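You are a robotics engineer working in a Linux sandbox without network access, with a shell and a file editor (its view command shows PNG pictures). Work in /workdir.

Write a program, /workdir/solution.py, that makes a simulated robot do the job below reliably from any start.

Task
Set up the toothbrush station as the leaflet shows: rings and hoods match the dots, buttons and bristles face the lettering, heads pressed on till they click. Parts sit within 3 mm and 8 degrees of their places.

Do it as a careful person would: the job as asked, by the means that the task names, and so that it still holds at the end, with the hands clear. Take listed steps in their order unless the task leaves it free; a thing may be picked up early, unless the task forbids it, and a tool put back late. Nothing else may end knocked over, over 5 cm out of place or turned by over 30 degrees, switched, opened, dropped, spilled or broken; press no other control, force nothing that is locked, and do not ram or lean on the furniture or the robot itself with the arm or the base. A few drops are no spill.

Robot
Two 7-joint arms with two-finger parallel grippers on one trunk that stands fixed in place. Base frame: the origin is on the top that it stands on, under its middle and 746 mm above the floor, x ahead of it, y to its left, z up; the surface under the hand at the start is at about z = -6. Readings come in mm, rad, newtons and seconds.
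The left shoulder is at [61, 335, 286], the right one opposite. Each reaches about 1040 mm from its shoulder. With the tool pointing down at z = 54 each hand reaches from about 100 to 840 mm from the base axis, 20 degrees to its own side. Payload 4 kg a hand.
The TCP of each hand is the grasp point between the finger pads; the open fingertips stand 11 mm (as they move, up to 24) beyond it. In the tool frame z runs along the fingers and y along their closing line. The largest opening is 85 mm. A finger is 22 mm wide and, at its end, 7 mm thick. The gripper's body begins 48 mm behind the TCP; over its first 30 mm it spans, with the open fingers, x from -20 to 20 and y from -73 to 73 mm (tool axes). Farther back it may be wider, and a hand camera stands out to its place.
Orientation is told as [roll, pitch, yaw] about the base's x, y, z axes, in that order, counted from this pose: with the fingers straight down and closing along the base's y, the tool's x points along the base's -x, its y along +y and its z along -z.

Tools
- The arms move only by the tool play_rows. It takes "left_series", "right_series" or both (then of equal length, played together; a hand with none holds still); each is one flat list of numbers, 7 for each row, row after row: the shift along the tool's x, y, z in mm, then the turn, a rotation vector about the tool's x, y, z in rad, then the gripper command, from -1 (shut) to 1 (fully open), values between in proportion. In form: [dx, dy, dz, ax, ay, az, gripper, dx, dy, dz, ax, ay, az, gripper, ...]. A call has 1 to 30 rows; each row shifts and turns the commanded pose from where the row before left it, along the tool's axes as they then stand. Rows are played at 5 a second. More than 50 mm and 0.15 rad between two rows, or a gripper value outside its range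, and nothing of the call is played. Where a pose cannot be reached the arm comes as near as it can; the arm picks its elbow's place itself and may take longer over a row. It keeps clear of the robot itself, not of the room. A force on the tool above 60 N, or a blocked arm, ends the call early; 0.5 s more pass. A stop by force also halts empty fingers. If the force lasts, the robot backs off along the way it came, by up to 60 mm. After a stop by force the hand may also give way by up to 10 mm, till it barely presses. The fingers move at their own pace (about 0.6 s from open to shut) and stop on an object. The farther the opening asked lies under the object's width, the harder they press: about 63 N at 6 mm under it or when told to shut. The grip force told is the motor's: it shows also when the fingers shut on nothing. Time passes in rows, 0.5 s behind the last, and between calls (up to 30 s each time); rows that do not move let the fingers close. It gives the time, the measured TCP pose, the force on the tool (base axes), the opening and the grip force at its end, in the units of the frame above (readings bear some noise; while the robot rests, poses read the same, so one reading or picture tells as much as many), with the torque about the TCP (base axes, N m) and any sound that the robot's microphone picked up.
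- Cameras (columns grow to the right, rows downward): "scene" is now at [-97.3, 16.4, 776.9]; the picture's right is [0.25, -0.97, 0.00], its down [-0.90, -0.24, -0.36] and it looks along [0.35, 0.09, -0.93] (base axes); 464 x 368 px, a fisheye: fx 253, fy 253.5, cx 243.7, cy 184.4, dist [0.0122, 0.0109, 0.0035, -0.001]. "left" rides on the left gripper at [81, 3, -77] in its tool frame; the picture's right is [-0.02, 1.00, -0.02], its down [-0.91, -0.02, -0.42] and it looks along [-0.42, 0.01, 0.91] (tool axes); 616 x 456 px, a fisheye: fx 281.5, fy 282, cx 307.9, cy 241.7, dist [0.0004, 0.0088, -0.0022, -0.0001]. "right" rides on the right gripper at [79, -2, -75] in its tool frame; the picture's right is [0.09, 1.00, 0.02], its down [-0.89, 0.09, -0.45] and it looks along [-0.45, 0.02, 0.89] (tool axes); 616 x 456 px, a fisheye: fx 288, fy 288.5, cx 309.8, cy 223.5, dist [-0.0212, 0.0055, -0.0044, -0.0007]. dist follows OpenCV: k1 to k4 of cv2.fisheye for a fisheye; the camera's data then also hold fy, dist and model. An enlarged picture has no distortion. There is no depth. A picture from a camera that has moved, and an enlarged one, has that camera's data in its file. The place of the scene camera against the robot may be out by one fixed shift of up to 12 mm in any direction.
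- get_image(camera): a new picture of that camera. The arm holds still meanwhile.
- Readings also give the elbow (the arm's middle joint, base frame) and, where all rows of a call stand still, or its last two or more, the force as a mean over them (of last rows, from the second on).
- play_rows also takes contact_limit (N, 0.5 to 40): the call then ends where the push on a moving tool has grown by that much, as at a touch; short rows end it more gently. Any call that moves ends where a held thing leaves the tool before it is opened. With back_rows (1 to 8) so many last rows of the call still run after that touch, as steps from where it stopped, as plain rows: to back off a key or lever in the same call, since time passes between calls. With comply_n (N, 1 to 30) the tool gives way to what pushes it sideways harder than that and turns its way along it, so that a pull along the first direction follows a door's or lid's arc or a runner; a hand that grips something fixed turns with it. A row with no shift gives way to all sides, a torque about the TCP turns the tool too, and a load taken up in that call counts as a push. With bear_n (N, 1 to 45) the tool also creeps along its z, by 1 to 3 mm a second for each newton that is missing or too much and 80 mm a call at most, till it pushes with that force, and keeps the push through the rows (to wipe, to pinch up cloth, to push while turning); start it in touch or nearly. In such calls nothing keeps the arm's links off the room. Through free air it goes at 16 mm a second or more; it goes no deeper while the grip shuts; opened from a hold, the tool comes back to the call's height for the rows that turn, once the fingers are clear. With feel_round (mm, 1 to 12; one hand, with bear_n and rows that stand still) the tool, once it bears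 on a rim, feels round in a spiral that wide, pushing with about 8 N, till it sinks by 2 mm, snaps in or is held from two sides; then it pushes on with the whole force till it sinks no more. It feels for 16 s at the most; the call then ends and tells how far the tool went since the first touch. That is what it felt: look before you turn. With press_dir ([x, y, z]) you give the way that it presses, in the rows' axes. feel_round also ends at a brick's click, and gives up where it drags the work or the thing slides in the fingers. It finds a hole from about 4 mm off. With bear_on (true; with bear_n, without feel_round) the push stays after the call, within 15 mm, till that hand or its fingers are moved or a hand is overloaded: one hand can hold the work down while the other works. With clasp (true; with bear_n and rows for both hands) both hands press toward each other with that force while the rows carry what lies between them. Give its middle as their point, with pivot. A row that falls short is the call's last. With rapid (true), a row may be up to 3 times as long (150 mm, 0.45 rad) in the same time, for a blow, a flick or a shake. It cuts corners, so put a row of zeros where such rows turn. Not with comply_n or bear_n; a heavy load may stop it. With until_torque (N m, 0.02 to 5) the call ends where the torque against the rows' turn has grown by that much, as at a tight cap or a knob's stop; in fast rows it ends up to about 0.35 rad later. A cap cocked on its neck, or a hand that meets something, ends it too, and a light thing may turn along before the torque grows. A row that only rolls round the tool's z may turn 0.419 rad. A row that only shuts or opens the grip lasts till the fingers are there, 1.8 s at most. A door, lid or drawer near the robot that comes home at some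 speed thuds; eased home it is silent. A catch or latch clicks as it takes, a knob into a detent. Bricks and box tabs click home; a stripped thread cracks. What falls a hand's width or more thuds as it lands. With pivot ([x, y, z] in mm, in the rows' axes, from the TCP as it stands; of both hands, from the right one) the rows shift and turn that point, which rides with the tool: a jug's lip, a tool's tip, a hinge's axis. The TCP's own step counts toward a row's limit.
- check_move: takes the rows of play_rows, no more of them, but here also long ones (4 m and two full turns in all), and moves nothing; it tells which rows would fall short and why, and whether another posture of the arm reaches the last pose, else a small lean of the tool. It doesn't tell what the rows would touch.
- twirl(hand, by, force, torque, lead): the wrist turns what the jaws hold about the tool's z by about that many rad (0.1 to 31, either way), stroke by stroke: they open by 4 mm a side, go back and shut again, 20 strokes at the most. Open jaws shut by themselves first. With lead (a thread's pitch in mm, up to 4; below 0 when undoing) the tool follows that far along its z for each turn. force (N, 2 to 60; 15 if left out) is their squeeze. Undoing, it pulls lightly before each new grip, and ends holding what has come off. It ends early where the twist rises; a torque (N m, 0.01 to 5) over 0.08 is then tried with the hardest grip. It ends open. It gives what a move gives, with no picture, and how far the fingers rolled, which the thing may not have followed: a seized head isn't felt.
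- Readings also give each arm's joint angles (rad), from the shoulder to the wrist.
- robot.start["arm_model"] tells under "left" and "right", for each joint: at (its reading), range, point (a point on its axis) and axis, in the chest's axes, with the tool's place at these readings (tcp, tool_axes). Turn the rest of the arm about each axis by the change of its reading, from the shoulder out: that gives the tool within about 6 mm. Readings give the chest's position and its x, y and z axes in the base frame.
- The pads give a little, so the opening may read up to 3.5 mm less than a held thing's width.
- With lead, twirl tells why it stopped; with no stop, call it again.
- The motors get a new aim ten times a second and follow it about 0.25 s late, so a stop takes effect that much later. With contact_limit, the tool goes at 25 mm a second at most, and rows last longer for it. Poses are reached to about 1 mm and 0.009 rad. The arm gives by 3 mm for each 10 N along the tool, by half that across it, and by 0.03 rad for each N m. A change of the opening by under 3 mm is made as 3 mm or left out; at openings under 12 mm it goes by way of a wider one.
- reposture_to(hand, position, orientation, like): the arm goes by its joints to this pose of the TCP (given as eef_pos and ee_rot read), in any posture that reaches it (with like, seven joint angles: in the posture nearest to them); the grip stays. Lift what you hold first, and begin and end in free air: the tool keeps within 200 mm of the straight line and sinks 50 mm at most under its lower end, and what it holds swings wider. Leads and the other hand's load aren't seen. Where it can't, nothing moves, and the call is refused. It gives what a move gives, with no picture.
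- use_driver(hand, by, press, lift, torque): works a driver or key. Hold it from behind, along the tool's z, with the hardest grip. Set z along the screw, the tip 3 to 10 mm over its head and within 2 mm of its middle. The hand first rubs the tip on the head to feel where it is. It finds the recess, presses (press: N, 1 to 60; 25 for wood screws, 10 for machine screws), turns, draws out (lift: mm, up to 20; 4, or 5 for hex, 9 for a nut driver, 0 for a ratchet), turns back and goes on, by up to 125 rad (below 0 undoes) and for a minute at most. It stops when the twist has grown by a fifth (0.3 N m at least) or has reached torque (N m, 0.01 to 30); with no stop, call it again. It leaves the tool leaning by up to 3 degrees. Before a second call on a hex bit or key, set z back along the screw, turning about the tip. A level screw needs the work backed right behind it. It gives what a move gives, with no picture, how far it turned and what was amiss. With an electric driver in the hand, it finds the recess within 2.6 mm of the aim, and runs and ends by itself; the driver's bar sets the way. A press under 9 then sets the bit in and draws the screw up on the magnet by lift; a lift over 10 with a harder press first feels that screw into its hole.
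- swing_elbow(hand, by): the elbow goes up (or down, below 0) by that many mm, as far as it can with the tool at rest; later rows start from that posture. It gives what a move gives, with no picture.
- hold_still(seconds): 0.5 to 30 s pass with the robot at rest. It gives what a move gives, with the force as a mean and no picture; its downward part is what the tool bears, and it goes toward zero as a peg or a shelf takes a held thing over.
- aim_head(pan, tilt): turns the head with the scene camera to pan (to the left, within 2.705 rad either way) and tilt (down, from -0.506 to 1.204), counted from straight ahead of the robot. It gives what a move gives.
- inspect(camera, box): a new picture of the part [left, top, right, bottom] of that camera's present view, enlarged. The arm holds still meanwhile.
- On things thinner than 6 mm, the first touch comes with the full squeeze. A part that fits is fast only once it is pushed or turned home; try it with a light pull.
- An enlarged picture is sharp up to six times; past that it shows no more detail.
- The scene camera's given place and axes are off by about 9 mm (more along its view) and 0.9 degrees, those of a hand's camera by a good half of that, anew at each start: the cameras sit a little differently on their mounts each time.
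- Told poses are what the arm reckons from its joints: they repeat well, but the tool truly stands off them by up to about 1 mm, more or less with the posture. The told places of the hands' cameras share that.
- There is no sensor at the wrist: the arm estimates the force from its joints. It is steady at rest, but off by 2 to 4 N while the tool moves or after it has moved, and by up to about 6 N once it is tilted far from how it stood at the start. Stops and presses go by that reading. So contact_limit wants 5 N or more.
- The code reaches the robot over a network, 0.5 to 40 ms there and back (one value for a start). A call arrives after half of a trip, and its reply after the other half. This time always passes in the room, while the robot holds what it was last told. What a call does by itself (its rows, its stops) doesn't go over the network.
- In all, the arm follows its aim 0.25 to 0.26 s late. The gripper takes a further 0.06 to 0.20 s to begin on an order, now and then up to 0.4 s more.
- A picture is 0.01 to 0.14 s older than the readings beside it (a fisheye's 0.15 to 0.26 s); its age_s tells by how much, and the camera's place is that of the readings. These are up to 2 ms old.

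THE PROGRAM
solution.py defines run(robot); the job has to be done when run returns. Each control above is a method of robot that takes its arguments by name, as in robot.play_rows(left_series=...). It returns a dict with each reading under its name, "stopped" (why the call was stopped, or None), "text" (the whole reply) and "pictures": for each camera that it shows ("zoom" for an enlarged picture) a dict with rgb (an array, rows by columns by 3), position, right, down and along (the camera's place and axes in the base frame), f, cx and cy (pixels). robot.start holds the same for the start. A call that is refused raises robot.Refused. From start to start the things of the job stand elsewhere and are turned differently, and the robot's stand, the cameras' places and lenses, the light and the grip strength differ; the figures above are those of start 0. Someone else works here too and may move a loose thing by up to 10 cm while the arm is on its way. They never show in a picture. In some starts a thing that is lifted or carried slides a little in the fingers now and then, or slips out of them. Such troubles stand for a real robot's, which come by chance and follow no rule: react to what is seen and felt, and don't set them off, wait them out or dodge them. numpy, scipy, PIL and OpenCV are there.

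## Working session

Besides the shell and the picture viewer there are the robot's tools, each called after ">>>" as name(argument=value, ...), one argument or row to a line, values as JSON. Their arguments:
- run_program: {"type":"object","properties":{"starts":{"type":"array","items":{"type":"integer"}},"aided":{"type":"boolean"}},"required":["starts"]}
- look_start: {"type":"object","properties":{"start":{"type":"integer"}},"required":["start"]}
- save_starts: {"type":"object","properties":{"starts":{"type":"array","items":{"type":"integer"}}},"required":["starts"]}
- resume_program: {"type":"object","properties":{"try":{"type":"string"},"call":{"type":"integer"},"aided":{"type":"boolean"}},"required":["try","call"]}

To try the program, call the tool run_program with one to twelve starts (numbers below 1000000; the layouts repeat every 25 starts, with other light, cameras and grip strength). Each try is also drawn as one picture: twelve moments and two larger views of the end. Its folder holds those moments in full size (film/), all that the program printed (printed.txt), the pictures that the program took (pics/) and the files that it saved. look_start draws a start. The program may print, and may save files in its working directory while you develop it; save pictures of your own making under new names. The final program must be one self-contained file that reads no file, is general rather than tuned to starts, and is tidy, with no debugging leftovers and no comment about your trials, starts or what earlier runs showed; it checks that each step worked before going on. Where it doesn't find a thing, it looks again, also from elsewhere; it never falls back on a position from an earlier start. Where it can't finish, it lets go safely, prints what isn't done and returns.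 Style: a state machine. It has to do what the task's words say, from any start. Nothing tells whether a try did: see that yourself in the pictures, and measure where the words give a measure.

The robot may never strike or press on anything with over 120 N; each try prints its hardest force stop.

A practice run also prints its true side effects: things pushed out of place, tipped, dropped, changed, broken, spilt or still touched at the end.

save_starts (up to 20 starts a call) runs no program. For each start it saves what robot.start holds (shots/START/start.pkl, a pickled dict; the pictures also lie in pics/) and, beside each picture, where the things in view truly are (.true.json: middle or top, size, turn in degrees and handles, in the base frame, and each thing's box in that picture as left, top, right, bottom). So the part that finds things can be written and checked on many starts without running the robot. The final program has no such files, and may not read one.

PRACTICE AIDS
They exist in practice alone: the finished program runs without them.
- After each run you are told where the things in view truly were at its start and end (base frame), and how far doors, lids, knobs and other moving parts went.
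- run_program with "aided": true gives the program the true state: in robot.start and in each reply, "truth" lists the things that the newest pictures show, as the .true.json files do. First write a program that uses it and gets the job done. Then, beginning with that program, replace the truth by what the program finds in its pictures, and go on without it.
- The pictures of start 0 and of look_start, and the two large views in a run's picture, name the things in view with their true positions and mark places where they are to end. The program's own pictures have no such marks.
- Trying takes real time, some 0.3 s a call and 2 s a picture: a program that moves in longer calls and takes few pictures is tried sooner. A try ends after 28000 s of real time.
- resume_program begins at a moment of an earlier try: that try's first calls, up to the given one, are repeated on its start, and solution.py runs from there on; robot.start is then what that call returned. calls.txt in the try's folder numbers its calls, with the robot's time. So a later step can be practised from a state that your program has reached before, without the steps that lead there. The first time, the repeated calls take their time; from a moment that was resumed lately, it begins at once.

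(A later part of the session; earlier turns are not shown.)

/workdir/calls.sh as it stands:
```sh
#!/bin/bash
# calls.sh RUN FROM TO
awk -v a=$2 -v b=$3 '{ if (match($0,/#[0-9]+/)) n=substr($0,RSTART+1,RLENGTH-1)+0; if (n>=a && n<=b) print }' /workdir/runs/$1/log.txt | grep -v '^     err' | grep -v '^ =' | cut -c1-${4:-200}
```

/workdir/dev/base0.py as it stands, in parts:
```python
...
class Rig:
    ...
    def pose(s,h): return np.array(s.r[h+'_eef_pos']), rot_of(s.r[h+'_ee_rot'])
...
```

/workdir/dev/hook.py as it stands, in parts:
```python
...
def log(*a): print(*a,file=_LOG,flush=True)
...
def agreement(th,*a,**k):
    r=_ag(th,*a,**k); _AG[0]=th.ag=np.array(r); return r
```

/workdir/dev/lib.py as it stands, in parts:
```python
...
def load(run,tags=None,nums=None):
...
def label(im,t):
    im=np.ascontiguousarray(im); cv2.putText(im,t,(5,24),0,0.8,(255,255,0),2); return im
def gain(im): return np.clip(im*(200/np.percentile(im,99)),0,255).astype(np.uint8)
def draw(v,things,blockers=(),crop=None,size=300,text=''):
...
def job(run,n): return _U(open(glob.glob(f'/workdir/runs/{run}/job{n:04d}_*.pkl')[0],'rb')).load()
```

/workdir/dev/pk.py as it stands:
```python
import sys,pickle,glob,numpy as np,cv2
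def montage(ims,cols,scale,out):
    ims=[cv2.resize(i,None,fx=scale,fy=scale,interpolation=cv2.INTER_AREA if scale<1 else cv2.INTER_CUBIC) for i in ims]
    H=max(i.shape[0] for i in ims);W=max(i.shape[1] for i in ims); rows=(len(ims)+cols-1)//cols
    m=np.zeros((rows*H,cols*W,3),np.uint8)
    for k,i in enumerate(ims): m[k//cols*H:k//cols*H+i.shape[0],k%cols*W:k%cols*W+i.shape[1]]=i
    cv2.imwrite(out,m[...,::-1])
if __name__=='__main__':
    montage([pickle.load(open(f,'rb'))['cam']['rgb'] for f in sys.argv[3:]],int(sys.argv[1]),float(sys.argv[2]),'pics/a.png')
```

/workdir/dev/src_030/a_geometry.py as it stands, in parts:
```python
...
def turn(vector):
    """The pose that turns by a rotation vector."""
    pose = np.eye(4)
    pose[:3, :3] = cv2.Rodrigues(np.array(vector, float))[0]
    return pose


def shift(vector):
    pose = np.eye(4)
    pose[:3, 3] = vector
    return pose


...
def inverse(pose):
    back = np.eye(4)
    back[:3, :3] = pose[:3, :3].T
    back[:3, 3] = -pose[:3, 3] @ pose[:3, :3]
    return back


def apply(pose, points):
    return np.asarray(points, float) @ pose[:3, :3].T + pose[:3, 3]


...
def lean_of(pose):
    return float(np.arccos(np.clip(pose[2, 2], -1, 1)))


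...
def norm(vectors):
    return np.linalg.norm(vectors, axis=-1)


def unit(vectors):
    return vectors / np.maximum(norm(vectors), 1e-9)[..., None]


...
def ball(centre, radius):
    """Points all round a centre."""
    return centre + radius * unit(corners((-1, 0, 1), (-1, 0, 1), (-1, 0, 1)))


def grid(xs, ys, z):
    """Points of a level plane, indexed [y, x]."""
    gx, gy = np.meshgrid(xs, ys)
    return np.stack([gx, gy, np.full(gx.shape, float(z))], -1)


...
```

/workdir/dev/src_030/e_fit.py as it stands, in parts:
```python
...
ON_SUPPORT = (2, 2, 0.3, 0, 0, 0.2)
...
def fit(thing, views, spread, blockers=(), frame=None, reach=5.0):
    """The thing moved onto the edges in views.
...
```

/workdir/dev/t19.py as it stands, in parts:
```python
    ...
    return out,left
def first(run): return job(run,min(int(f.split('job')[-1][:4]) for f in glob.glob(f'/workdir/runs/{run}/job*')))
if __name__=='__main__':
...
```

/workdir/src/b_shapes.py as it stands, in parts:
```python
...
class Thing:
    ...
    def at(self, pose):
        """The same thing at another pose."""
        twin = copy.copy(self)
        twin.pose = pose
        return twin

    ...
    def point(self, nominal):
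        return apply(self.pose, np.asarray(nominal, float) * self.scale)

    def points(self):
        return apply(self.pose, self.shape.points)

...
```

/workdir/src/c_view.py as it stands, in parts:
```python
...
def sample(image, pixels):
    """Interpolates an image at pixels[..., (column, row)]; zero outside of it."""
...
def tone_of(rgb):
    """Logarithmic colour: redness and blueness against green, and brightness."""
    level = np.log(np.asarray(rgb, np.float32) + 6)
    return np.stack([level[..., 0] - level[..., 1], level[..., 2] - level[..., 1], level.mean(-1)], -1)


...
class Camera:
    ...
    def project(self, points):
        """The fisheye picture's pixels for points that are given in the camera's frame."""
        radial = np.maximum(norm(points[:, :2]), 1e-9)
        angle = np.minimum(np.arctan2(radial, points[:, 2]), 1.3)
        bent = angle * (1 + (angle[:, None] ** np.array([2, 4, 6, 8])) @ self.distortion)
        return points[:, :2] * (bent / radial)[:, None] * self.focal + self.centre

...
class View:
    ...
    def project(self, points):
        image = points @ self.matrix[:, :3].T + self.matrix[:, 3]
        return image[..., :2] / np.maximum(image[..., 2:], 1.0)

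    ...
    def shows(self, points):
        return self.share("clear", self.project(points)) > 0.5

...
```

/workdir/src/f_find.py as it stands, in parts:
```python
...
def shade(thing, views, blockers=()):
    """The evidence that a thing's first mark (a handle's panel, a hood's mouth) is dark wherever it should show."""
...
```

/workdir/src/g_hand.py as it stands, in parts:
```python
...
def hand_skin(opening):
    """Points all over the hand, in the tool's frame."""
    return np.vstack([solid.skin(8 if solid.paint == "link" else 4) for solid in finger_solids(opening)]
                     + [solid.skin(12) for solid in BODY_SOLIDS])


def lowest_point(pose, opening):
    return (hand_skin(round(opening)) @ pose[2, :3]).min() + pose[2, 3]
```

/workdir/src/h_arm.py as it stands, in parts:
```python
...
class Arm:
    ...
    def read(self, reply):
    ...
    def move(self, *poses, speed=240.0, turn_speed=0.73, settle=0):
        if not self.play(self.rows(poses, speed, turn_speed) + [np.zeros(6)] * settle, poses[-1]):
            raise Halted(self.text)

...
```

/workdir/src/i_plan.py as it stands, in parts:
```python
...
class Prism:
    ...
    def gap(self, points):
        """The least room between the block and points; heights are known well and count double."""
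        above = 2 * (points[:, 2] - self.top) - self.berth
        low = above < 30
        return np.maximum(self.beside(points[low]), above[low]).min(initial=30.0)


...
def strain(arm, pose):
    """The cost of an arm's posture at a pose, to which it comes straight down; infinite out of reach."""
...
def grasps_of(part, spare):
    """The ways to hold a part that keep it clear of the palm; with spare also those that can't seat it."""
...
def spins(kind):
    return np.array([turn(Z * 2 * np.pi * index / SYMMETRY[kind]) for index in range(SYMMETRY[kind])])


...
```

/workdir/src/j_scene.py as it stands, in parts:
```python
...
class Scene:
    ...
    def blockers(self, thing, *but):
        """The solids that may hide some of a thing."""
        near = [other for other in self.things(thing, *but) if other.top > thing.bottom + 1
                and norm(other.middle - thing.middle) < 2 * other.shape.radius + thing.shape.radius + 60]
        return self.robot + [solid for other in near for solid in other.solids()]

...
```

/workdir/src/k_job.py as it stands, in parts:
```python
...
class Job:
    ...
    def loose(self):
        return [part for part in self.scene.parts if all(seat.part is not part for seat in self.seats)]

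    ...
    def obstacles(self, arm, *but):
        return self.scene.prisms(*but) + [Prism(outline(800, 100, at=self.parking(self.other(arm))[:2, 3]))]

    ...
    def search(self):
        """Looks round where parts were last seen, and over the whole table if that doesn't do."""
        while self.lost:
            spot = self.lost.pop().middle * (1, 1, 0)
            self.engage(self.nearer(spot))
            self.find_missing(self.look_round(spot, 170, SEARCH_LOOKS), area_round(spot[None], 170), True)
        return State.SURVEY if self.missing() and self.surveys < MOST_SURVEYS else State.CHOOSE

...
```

```bash
cd /workdir && cat > seg.sh <<'E'
#!/bin/bash
# seg.sh RUN FROM TO: state-level log
awk -v a=$2 -v b=$3 '{ if (match($0,/#[0-9]+/)) n=substr($0,RSTART+1,RLENGTH-1)+0; if (n>=a && n<=b) print }' /workdir/runs/$1/log.txt | grep -E '^( \*|==|!!|   look)|REFUSED' | sed -E 's/([0-9]\.[0-9])[0-9]+/\1/g; s/ +/ /g; s/^ look (#[0-9]+).*/\1/' | cut -c1-${4:-150} | awk '/^#/{printf "%s ",$0; next}1'
E
chmod +x seg.sh; ./seg.sh 034_start25 480 606 | tail -n 16;  ./seg.sh 034_start32 498 528
```

```text
#500 #504 #508 #512 #516 #520  * examine [('(206.6 299.2 0.8 | -88.6° lean 0.0°)', ' TRUTH-err [ 1.6 -0.8 0.7] 1.4° tilt 0')] rack (206.5 270.4 -5.5 | 91.0° lean 0.0°)
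== #520 handle left cost 11.0 tilt 0.5 0.5 w 29.9 44 grasp [ -6.0 -0. 119.2 ] (208.2 356.3 0.7 | -143.4° lean 0.0°) cpu 0.5
#524  * track handle True [-2.8 1.2 -0.0] 0.0° [0.8 0.9] TRUTH-err [ 0.3 -0.5 0.6] 2.6° tilt 0
#526  * track handle True [0.0 0.2 0.0] -0.0° [0.8 0.9] TRUTH-err [ 0.5 -0.4 0.7] 2.6° tilt 0
#531 #538  * insert handle [-0.7 0. -0.8] RELEASE clicks 0
#547 #551 #555 #559 #563 #567 #571  * examine [('(205.8 356.6 3.0 | -143.8° lean 0.5°)', ' TRUTH-err [1.9 1.3 1.9] 5.2° tilt 2')] rack (197.6 269.7 -5.5 | 88.2° lean 0.0°)
== #571 handle left cost 14.6 tilt 0.2 0.2 w 29.0 43 grasp [ -3.1 0. 134.8] (205.8 356.6 3.0 | -143.8° lean 0.5°) cpu 0.4
#575  * track handle True [-0.8 -1.1 -0.0] 0.0° [0.7 0.8] TRUTH-err [1.1 0.2 1.8] 5.2° tilt 2
#577  * track handle True [-0.6 0.8 -0.0] 0.0° [0.7 0.9] TRUTH-err [0.7 0.5 1.8] 5.2° tilt 2
#582 #589 #591 #596 #597  * aim handle foot [-16.8 8.8 -2.1] rot [-4.2 -7.8 0.1] [0.7 0.7] TRUTH-err [-1.5 1.9 -1. ] 3.5° tilt 9 goal [-0.1 -0.1 -0.0]
 * insert handle [ 0.5 -0.0 36.4] AIM clicks 0
!! insert -> AIM #599 handle []
#601 #602  * aim handle foot [-9.0 -0.2 -4.7] rot [-0.1 -5.0 0. ] [0.7 0.7] TRUTH-err [-0.4 0.8 -1.3] 3.3° tilt 6 goal [ 0.0 0.1 -0.1]
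 * insert handle [-0.0 -0.2 36.9] AIM clicks 0
!! insert -> AIM #604 handle []
#606 #498 #502 !! found beaker (411.8 221.4 -8.5 | 0.0° lean 0.0°) TRUTH-err [-0.2 1.4 -1.4] -0.0° tilt 0
!! missing timer None [([227.0, -149.0, 37.0], 90)]
== #502 beaker left cost 9.7 tilt 0.0 0.0 w 52.2 66 grasp [ 0. 0. 74.0] (341.8 363.7 -8.5 | 0.0° lean 0.0°) cpu 0.7
#506  * track beaker True [-0.3 -0.6 0.0] 0.0° [0.9 0.6] TRUTH-err [-0.6 1.1 -1.4] 0.0° tilt 0
#508  * track beaker True [-0.0 -0.0 0.2] -0.0° [0.8 0.6 ] TRUTH-err [-0.7 1. -1.2] 0.0° tilt 0
#517 #518  * aim beaker foot [-1.4 2.6 -1.1] rot [-1.8 -1.0 0. ] [0.7 0.8] TRUTH-err [ 0.5 1. -0.8] 0.0° tilt 2 goal [0.1 0.8 0.5]
 * insert beaker [ 2.8 -1.4 42.2] AIM clicks 0
!! insert -> AIM #520 beaker []
#522 #523  * aim beaker foot [ 5.3 -3.9 -1.3] rot [2.7 3.8 0. ] [0.7 0.8] TRUTH-err [ 0.5 1.2 -0.3] 0.0° tilt 5 goal [0.0 0.8 0.5]
 * insert beaker [ 1.0 -1.0 42.4] AIM clicks 0
!! insert -> AIM #525 beaker []
#527 #528  * aim beaker foot [0. 0. 0.] rot [0. 0. 0.] [0.5 0.8] TRUTH-err [ 3.1 -1.1 -3.4] 0.0° tilt 5 goal [ 0.7 -0.7 0.5]
```

```bash
cd /workdir && ./seg.sh 034_start25 150 480 | grep -E '==|examine' | cut -c1-140; cd dev; python - <<'E'
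from lib import *
V=load('034_start25',None,[531,582,589,591,596,597])+load('034_start32',None,[517,518])
montage([label(gain(v.raw),f'{v.number} {v.tag}') for v in V],4,0.45,'/workdir/pics/a.png')
E
```

```text
#169 #173 #177 #181 #185 #189 #193  * examine [('(171.9 191.2 0.6 | 47.0° lean 0.0°)', ' TRUTH-err [-1.1 2.2 0.6] 1.0° tilt 0')] rack (190.4
== #193 handle TWIST right cost 8.3 tilt 0.0 0.0 w 29.9 44 grasp [ 0. 0. 120.7] (171.9 191.2 0.6 | 47.0° lean 0.0°) cpu 1.4
#219 #223 #227 #231 #235 #239  * examine [('(171.8 191.1 0.6 | 79.6° lean 0.0°)', ' TRUTH-err [-3.2 3.1 0.5] 0.6° tilt 0')] rack (190.8 275.
== #239 handle TWIST left cost 15.4 tilt 0.5 0.5 w 24.5 32 grasp [ -0. 6.2 144.2] (208.6 357.4 0.8 | -159.0° lean 0.0°) cpu 0.3
#263 #267 #271 #275 #279 #283 #287  * examine [('(208.7 357.4 0.8 | -152.6° lean 0.0°)', ' TRUTH-err [-0.3 -1.6 0.7] 0.4° tilt 0')] rack (19
== #287 handle TWIST left cost 15.6 tilt 0.5 0.5 w 24.5 32 grasp [ -0. 6.2 144.2] (208.7 357.4 0.8 | -152.6° lean 0.0°) cpu 0.2
#311 #315 #319 #323 #327 #331 #335  * examine [('(208.8 357.4 0.8 | -148.5° lean 0.0°)', ' TRUTH-err [ 0.8 -1.6 0.7] 0.5° tilt 0')] rack (20
== #335 handle TWIST left cost 15.4 tilt 0.5 0.5 w 24.5 32 grasp [ -0. 6.2 144.2] (208.8 357.4 0.8 | -148.5° lean 0.0°) cpu 0.2
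#359 #363 #367 #371 #375 #379 #383  * examine [('(208.9 357.3 0.8 | -145.4° lean 0.0°)', ' TRUTH-err [ 0.9 -0.7 0.7] 0.6° tilt 0')] rack (20
== #383 handle TWIST left cost 15.3 tilt 0.5 0.5 w 24.5 39 grasp [ -0. 6.2 144.2] (208.9 357.3 0.8 | -145.4° lean 0.0°) cpu 0.3
#407 #411 #415 #419 #423 #427 #431  * examine [('(208.9 357.2 0.7 | -143.5° lean 0.0°)', ' TRUTH-err [ 2.9 -0.8 -0.3] 0.5° tilt 0')] rack (2
== #431 handle right cost 10.4 tilt 0.0 0.0 w 29.9 44 grasp [ -0. -0. 120.7] (207.0 185.1 0.6 | 92.3° lean 0.0°) cpu 1.9
== #455 handle left cost 10.8 tilt 0.5 0.5 w 29.9 44 grasp [ -6.0 -0. 119.2 ] (207.3 241.8 0.8 | 94.3° lean 0.0°) cpu 1.1
== #480 handle TWIST left cost 13.5 tilt 0.8 0.8 w 26.0 40 grasp [ -0. 9.2 131.5] (206.6 299.2 0.8 | -120.0° lean 0.0°) cpu 0.2
```

View /workdir/pics/a.png

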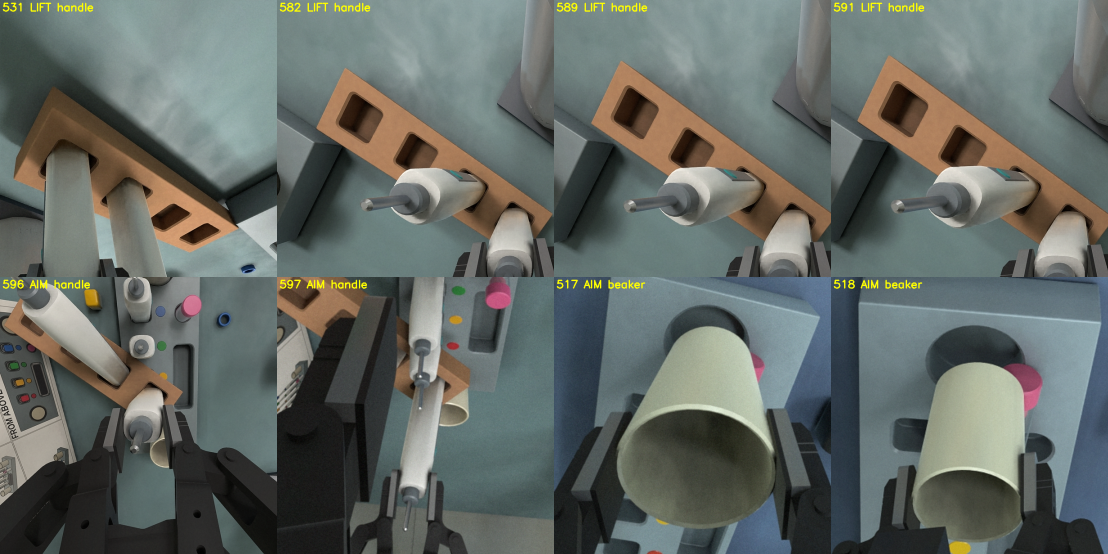

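```bash
cd /workdir && python - <<'E'
import re,glob
for f in sorted(glob.glob('runs/0[23]*/log.txt')):
    L=[l for l in open(f) if l.startswith((' * examine','== #'))]; rack=None; s=''
    for i,l in enumerate(L):
        m=re.search(r'rack \(.*\| (\S+)°',l)
        if m: rack=float(m[1])
        if 'TWIST' in l and i+1<len(L) and rack is not None:
            a=float(re.search(r'\| (\S+)°',l)[1]); n=L[i+1]; m=re.search(r'rack \(.*\| (\S+)°',n)
            if not m: continue
            b=float(re.search(r'\| (\S+)°',n)[1]); w=lambda x:(x+90)%180-90
            g=re.search(r'grasp \[(.*?)\]',l)
            s+=' [%d>%d r%+d t%s z%d]'%(w(a-rack),w(b-float(m[1])),w(float(m[1])-rack),re.search(r'tilt (\S+)',l)[1][:3],float(g[1].split()[-1]) if g else 0)
    if s: print(f[5:16],s)
E
cd dev; cat > t23.py <<'E'
from lib import *
run='034_start25'; j=job(run,571); p=j.move.part; rack=j.scene.props['rack']; P0=p.pose; ims=[]
for v,rise in zip(load(run,None,[582,589,591]),(12,24,34)):
    p.pose=shift(Z*rise)@P0; foot=p.pose[:3,3]
    ends = rack.point([(-112, 0, 0), (112, 0, 0)]); hinge = ends[norm(ends - foot).argmax()]
    tipped = shift(hinge) @ turn(np.cross(foot - hinge, Z) * rise / norm(foot - hinge) ** 2) @ shift(-hinge)
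    B=j.scene.blockers(rack)
    for g in [rack, rack.at(tipped @ rack.pose), rack.at(shift(Z * rise) @ rack.pose)]:
        s=fit(g,[v],(2,2,1,0.02,0.01,0.03),B,shift(foot)); print(v.number,np.round(agreement(s,[v],B),2),(apply(s.pose @ inverse(rack.pose), foot) - foot)); ims.append(draw(v,[g],B,None,330))
montage(ims[3:],3,1,'/workdir/pics/a.png')
E
python t23.py
```

```text
029_start31  [-56>-6 r+8 t0.2 z112] [-86>21 r+0 t0.8 z108] [21>-10 r+0 t0.8 z108] [-40>-6 r+0 t0.2 z135]
030_start25  [-31>1 r+0 t0.0 z120] [-57>-59 r+10 t0.6 z143] [-59>-80 r+0 t0.2 z134] [-80>-88 r+0 t0.8 z131] [-31>2 r+0 t0.8 z116]
030_start27  [58>85 r+0 t0.0 z114] [85>-88 r+0 t0.0 z114] [-50>-12 r+1 t0.0 z114]
030_start28  [81>-87 r+0 t0.0 z110] [-77>88 r+0 t0.2 z110] [-77>87 r+0 t0.2 z110]
030_start30  [30>-2 r+0 t0.0 z125] [-15>1 r+0 t0.0 z125] [15>-1 r+0 t0.0 z112]
030_start32  [50>0 r+0 t0.5 z137] [-14>0 r+0 t0.5 z113] [28>1 r+0 t0.5 z137] [18>12 r+0 t0.8 z125]
030_start33  [-31>2 r+0 t0.0 z111] [-85>87 r+0 t0.0 z111] [-76>87 r+0 t0.0 z124]
030_start34  [82>-88 r+0 t0.5 z117] [-15>7 r+0 t0.2 z142] [-28>1 r+0 t0.8 z128]
031_start27  [-50>-10 r+1 t0.0 z114] [58>84 r+0 t0.0 z114] [84>-87 r+0 t0.0 z114]
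031_start30  [30>-1 r+0 t0.0 z112] [-15>1 r+0 t0.0 z112] [15>-1 r+0 t0.0 z112]
034_start25  [-31>1 r+0 t0.0 z120] [-57>-54 r+3 t0.5 z144] [-54>-54 r+4 t0.5 z144] [-54>-54 r+3 t0.5 z144] [-54>-54 r+2 t0.5 z144] [-30>0 r+0 t0.8 z131]
034_start26  [-54>0 r+2 t0.0 z132]
034_start28  [81>-87 r+0 t0.0 z110] [-76>87 r+0 t0.2 z110] [-77>88 r+0 t0.0 z123]
034_start29  [31>-2 r+0 t0.0 z113] [-20>1 r+0 t0.2 z112]
034_start31  [-45>-7 r+7 t0.8 z122] [31>-1 r+0 t0.8 z122]
034_start32  [-16>0 r+0 t0.5 z113] [49>5 r+0 t0.5 z137] [27>1 r+0 t0.5 z137] [17>7 r+0 t0.8 z125]
034_start34  [-15>1 r+0 t0.0 z142] [82>-88 r+0 t0.5 z117] [-28>1 r+0 t0.8 z128]
582 [0.24 0.32] [ 0.85  2.58 -0.02]
582 [0.36 0.44] [ 6.17 -3.1  11.78]
582 [0.4  0.47] [ 6.36 -2.15 11.08]
589 [0.6  0.76] [ 5.6   3.36 -0.12]
589 [0.51 0.69] [ 3.78 -6.99 23.22]
589 [0.36 0.48] [ 3.65 -3.69 22.95]
591 [0.51 0.87] [ 5.77 -0.78 -0.31]
591 [0.46 0.86] [ 4.23 -8.09 31.53]
591 [0.33 0.47] [ 4.1   1.17 33.88]
```

View /workdir/pics/a.png

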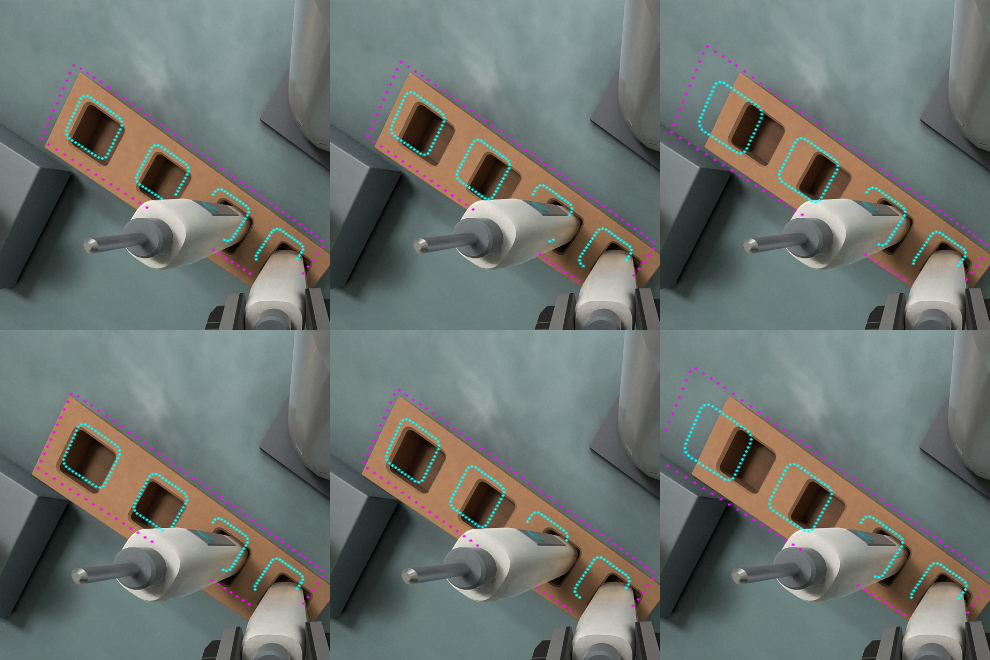

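```bash
cd /workdir/dev && cat > at.py <<'E'
from lib import *
def crops(run,a,b,p,r,n=4,size=190,things=()):
    V=[v for v in load(run,['SEARCH'],range(a,b+1))]
    out=[draw(v,things,(),ball(np.array(p,float),r),size,str(v.number)) for v in V][:n]
    return out+[np.zeros((size,size,3),np.uint8)]*(n-len(out))
if __name__=='__main__':
    I=crops('034_start27',117,133,(202,85,2),45,3)+crops('034_start28',119,134,(221,-142,40),45,3)+crops('034_start32',206,225,(91,-118,6),60,3)+crops('034_start31',891,909,(502,-255,14),30,3)+crops('034_start34',344,360,(409,-77,30),85,3)+crops('034_start25',1184,1200,(281,-105,34),30,3)
    montage(I,6,1,'/workdir/pics/a.png')
E
python at.py
```

```text
(no output)
```

View /workdir/pics/a.png

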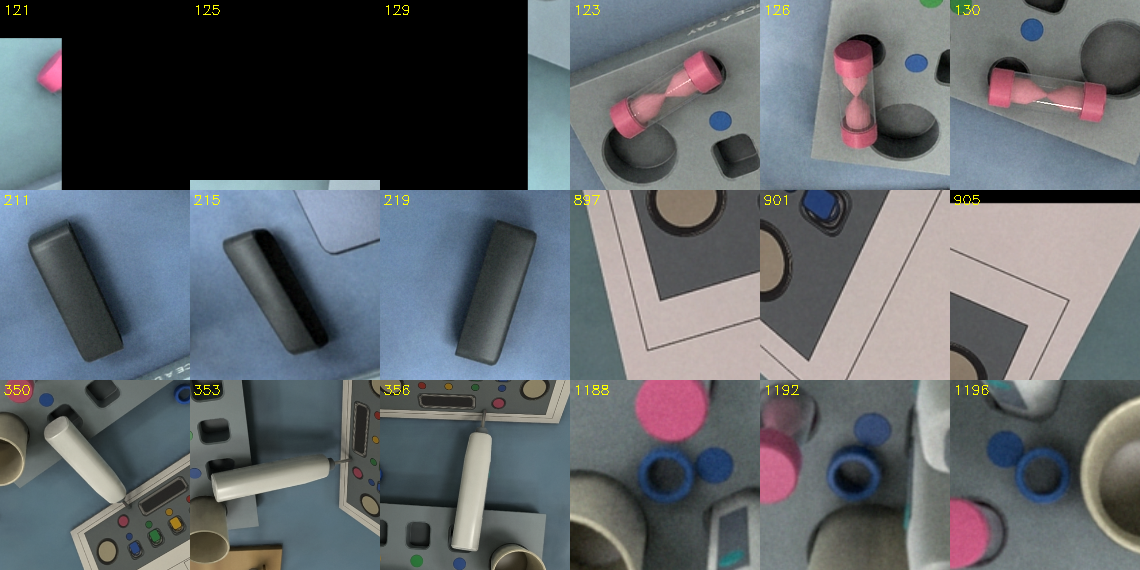

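```bash
cd /workdir && ./seg.sh 034_start31 1075 1330 135 | grep -v '^!! found\|missing' | head -30; ./calls.sh 034_start28 198 206 175 | grep '^   #' | sed 's/ q \[[^]]*\]//'; ./seg.sh 034_start28 190 206 | tail -n 4
```

```text
== #1083 blue hood DETOUR !! right cost 27.7 tilt 0.2 0.2 w 21.4 28 grasp [18.4 -0. 12.5 ] (326.3 -379.0 7.5 | 60.9° lean 90.2°) cpu 4.
#1086  * track blue hood True [-0.2 -1.1 0.0] -0.5° [0.8 0.8] TRUTH-err [-0.7 -1.1 -1.6] -0.5° tilt 90
#1088  * track blue hood True [0.0 0.1 0.1] 0.2° [0.7 0.9] TRUTH-err [-0.6 -0.8 -1.2] 0.4° tilt 90
#1097 #1098  * aim blue hood foot [-0.6 -0.5 -1.0] rot [-0.0 2.6 -0.3] [0.7 0.5] TRUTH-err [-0.6 -0.9 -0.7] 3.9° tilt 90 goal [0. 0. 0.]
 * insert blue hood [ 0.0 -0.5 1.5] RELEASE clicks 0
#1103  * track blue hood True [ 0.4 -1.4 0.0] 1.1° [0.8 0.8] TRUTH-err [ 0.5 -1.5 -1.5] 1.1° tilt 90
== #1103 blue hood left cost 12.5 tilt 0.7 0.8 w 21.4 35 grasp [-15.7 -0. 25.2] (150.4 92.3 7.6 | -88.9° lean 90.2°) cpu 0.0
#1108  * track blue hood True [1.2 1.5 0.0] -0.1° [0.8 0.9] TRUTH-err [ 1.7 0. -1.5] 1.0° tilt 90
#1110  * track blue hood True [-0.0 -0.2 0.4] 6.6° [0.7 0.5] TRUTH-err [ 1.3 1.3 -0.3] 6.6° tilt 90
!! approach -> CHOOSE #1110 blue hood []
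== #1110 blue hood DETOUR !! right cost 19.7 tilt 0.0 0.0 w 21.4 35 grasp [-17.3 0. 16.1] (151.1 67.5 8.6 | -83.4° lean 89.8°) cpu 4.7
#1115  * track blue hood True [-1.0 -0.1 -0.0] -0.0° [0.8 0.8] TRUTH-err [ 0.3 1.1 -0.4] 6.6° tilt 90
#1117  * track blue hood True [ 0. -0.0 -0.1] -0.9° [0.9 0.9] TRUTH-err [ 0.1 0.7 -0.6] 6.2° tilt 90
#1124 #1125  * aim blue hood foot [-2.4 -0.2 0.8] rot [ 0.0 -10.0 0.3] [0.8 0.9] TRUTH-err [-1.2 -0.6 -3.6] -34.9° tilt 90 goal [0. 0. 0.]
 * insert blue hood [ 1.4 -0.3 -0.4] RELEASE clicks 0
#1130  * track blue hood True [ 1.6 0.8 -0.0] 0.8° [0.9 0.9] TRUTH-err [-0.5 0. -1.6] -0.2° tilt 90
== #1130 blue hood left cost 13.0 tilt 0.7 0.8 w 21.4 35 grasp [-15.7 0. 25.2] (139.7 73.9 7.4 | -149.2° lean 90.2°) cpu 0.0
#1135  * track blue hood True [-1.9 1.3 -0.0] -0.2° [0.8 0.9] TRUTH-err [-2.4 1.4 -1.6] -0.4° tilt 90
#1137  * track blue hood False [0. 0. 0.] 0.0° [0.1 0. ] TRUTH-err [ 69.4 -38.5 -1.8] -0.3° tilt 90
!! approach -> SEARCH #1137 blue hood ['blue hood']
#1141 #1145 #1149 !! found blue hood (92.5 128.6 7.4 | 30.4° lean 90.2°) TRUTH-err [ 0.7 0.7 -1.6] -0.6° tilt 90
!! search -> SURVEY #1149 blue hood []
== #1213 blue hood DETOUR !! right cost 22.0 tilt 0.2 0.2 w 21.4 35 grasp [18.4 -0. 12.5 ] (92.5 128.6 7.4 | 30.4° lean 90.2°) cpu 4.4
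#1216  * track blue hood True [-0.7 -0.4 0.0] 0.2° [0.8 0.8] TRUTH-err [-0.1 0.2 -1.6] -0.4° tilt 90
#1218  * track blue hood True [0.1 0.0 0.2 ] 0.8° [0.7 0.7 ] TRUTH-err [-0.6 0.1 -1.2] 1.2° tilt 90
#1225 #1226  * aim blue hood foot [-0.9 -0.3 -0.9] rot [-0.0 2.2 -0.1] [0.7 0.5] TRUTH-err [ 0. -0.4 -0.5] 48.6° tilt 90 goal [0. 0. 0.]
 * insert blue hood [ 0.4 -0.2 1.4] RELEASE clicks 0
#1231  * track blue hood True [ 0.8 -1.4 0.1] 2.4° [0.8 0.8] TRUTH-err [-0.2 -1.5 -1.4] 2.4° tilt 90
== #1231 blue hood left cost 12.5 tilt 0.7 0.8 w 21.4 35 grasp [-15.7 -0. 25.2] (150.8 92.3 7.6 | -87.6° lean 90.2°) cpu 0.0
#1236  * track blue hood True [1.2 1.7 0.0] -0.2° [0.8 0.9] TRUTH-err [ 1. 0.2 -1.4] 2.2° tilt 90
   #198 297.3 play 6  r [6.5, -202.6, 214.1] [0.347, -0.25, -1.911] F [-0.7, 1.0, -1.0] Tz 0.02 o 50.4 0.2  
   #200 299.9 play 10  r [9.8, -194.2, 69.3] [0.351, -0.253, -1.902] F [0.9, 0.2, 0.4] Tz -0.03 o 50.0 0.1  
   #202 300.7 play 1  r [8.3, -194.3, 69.5] [0.347, -0.246, -1.895] F [0.5, 0.3, -0.7] Tz 0.07 o 50.4 0.1  
   #203 302.4 play 6 {'contact_limit': 8} r [8.4, -195.2, 43.3] [0.351, -0.248, -1.895] F [-1.1, 0.6, 1.1] Tz 0.03 o 50.0 0.2  
   #204 303.6 play 1  r [8.4, -195.2, 43.4] [0.349, -0.248, -1.895] F [-0.9, 0.6, 1.6] Tz 0.01 o 32.8 43.0  
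   #205 304.6 play 1  r [8.4, -195.2, 43.3] [0.349, -0.248, -1.895] F [-0.9, 0.6, 1.4] Tz 0.01 o 50.0 0.0  
   #206 305.8 play 3  r [8.5, -194.6, 70.2] [0.349, -0.246, -1.895] F [-0.1, -0.8, -0.6] Tz 0.07 o 50.0 0.0  
== #196 tray right cost 18.3 tilt 0.4 0.2 w 29.3 50 grasp [ 3.1 0. 45.6] (9.3 -205.9 -2.6 | 70.3° lean 0.0°) cpu 3.8
#199  * track tray True [3.2 8.0 0.0] 0.9° [0.8 0.8] TRUTH-err [ 1.6 1.2 -0.8] 0.2° tilt 0
#201  * track tray True [-0.8 -0.7 -0.0] 0.1° [0.7 0.6] TRUTH-err [ 0.7 0.4 -0.8] 0.3° tilt 0
!! grasp -> SEARCH #206 tray ['tray']
```

```bash
cd /workdir/dev && cat > why.py <<'E'
from lib import *
def why(j,p):
    print(p,p.middle,np.degrees(lean_of(p.pose)))
    for arm in j.arms:
        R=[]; O=j.obstacles(arm,p)
        for g in grasps_of(p,True):
            for s in spins(p.kind):
                P=p.pose@s@g.pose
                if abs(P[2,1])<0.36 and P[2,2]<-0.55:
                    P=shift(Z*max(p.bottom+2-lowest_point(P,g.width),0))@P; st=strain(arm,P)
                    if st<np.inf:
                        S=apply(P,hand_skin(round(g.width+7))); G=[o.gap(S) for o in O]; R.append((round(min(G),1),O[np.argmin(G)].centre.round(),round(O[np.argmin(G)].top),round(np.pi-lean_of(P),2)))
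        print(' ',arm.name,len(R),*[' '.join(map(str,r))+';' for r in sorted(R,key=lambda r:-r[0])[:3]])
if __name__=='__main__':
  for a in sys.argv[1:]:
    run,name=a.split(':'); f=sorted(glob.glob(f'/workdir/runs/{run}/job*'))[-1]; j=job(run,int(f.split('job')[-1][:4]))
    for p in j.loose():
        if name in str(p).replace(' ',''): why(j,p)
E
python why.py 034_start26:yellowring 034_start25:tray 034_start32:tray 034_start34:greenring 034_start25:bluering
```

```text
yellow ring [ 182.82 -266.82    2.04] 0.0
  left 70 0.8 [ 277. -155.] 32 0.0; 0.1 [ 277. -155.] 32 0.0; -4.2 [ 277. -155.] 32 0.25;
  right 32 -10.2 [ 295. -234.] 138 0.5; -11.1 [ 277. -155.] 32 0.5; -11.6 [ 230. -221.] 82 0.5;
tray [ -12.   -148.49   10.14] 87.81034564904147
  left 0
  right 0
tray [ 105.63 -133.6     6.25] 87.81034564904147
  left 0
  right 0
green ring [303.13 -74.68  29.61] 0.0
  left 144 -2.4 [272. -72.] 76 0.5; -3.0 [272. -72.] 76 0.65; -5.3 [334. -70.] 223 0.65;
  right 152 -1.7 [272. -72.] 76 0.8; -2.4 [272. -72.] 76 0.5; -3.0 [272. -72.] 76 0.65;
blue ring [291.74 -89.83  34.09] 0.0
  left 138 -8.2 [ 288. -148.] 87 0.5; -8.2 [ 288. -148.] 87 0.5; -8.4 [251. -81.] 81 0.5;
  right 145 -8.2 [ 288. -148.] 87 0.5; -8.2 [ 288. -148.] 87 0.5; -8.4 [251. -81.] 81 0.5;
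```

```bash
cd /workdir && grep -E '== #[0-9]+ red ring' runs/034_start31/log.txt | cut -c1-40; cd dev; python - <<'E'
from lib import *
import re
run='034_start31'; I=[]
for n in re.findall(r'== #(\d+) red ring',open(f'/workdir/runs/{run}/log.txt').read()):
    n=int(n); p=job(run,n).move.part
    V=load(run,['APPROACH','AIM'],range(n,n+24))[:4]
    I+=[draw(v,[],(),p.points(),220,str(v.number)) for v in V[:2]]
v=[v for v in load(run,['AIM ring'],range(n,n+30))]
j=job(run,v[1].number); I+=[draw(v[0],[],(),j.move.part.points(),220,str(v[0].number))]
j=job(run,1103); p=j.move.part
V=load(run,None,[1108,1110]); B=j.scene.blockers(p); m=shift(p.shape.middle)
I+=[draw(v,[],(),p.points(),220,str(v.number)) for v in V+load(run,None,[1103,1115,1117])]
for q in (p,p.at(p.pose@m@turn(X*np.pi)@inverse(m))):
    q=fit(q,V,ON_SUPPORT,B); print(agreement(q,V,B),[shade(q,[v],B) for v in V])
montage(I,5,1,'/workdir/pics/a.png')
E
```

```text
== #630 red ring  right cost 15.3 tilt 0
== #663 red ring  right cost 13.6 tilt 0
(np.float64(0.6692814033571183), np.float32(0.6255252)) [np.float64(0.0), np.float64(0.0)]
(np.float64(0.732803893103663), np.float32(0.6181373)) [np.float64(0.31164371967315674), np.float64(0.3793134093284607)]/workdir/dev/lib.py:37: RuntimeWarning: divide by zero encountered in scalar divide
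  def gain(im): return np.clip(im*(200/np.percentile(im,99)),0,255).astype(np.uint8)
/workdir/dev/lib.py:37: RuntimeWarning: invalid value encountered in multiply
  def gain(im): return np.clip(im*(200/np.percentile(im,99)),0,255).astype(np.uint8)
/workdir/dev/lib.py:37: RuntimeWarning: invalid value encountered in cast
  def gain(im): return np.clip(im*(200/np.percentile(im,99)),0,255).astype(np.uint8)
```

View /workdir/pics/a.png

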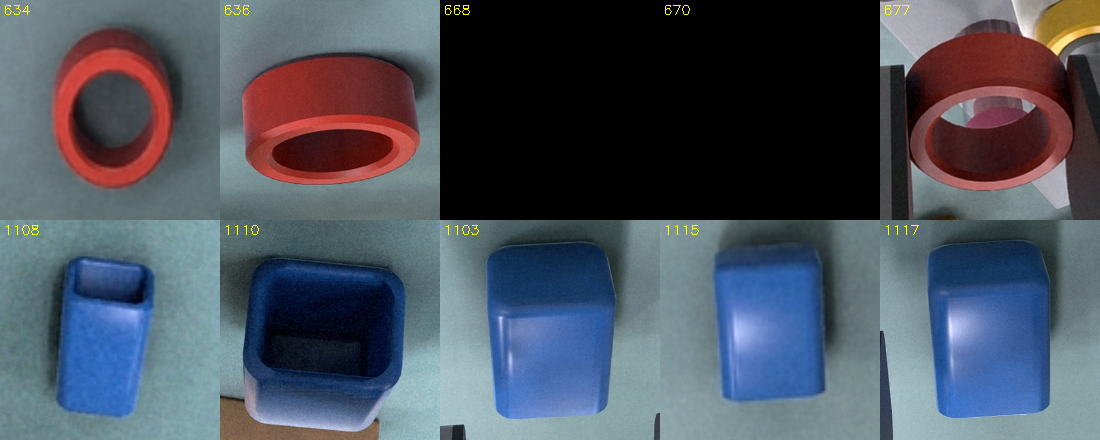

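```bash
cd /workdir/dev; cat > t24.py <<'E'
from lib import *
import re,warnings; warnings.simplefilter('ignore')
I=[]
for f in sorted(glob.glob('/workdir/runs/03[0-4]*/job*CHOOSE.pkl')+glob.glob('/workdir/runs/03[0-4]*/job*SURVEY.pkl')):
    run=f.split('/')[3]; n=int(f.split('job')[-1][:4])
    V=load(run,['SEARCH'],range(n-16,n+1))
    if not V or V[-1].number!=n: continue
    j=job(run,n)
    if not j.scene: continue
    for p in j.scene.parts[-1:]:
        if p.kind=='hood' and abs(p.pose[2,2])<0.5:
            for v in V:
                for z,face in ((0,-Z),(29,Z)):
                    c=p.point((0,0,z)); s=unit(v.eye-c)@p.pose[:3,:3]@face
                    if s>0.15 and v.shows(c):
                        g=tone_of(sample(v.rgb,v.project(p.point(grid(np.linspace(-6,6,9),np.linspace(-7.5,7.5,9),z)))))[...,2]
                        I.append(draw(v,[],(),p.points(),120,'%d %.2f %.2f'%(z,s,g.std())))
print(len(I)); montage(I[:30],10,1,'/workdir/pics/a.png')
E
python t24.py
```

```text
18
```

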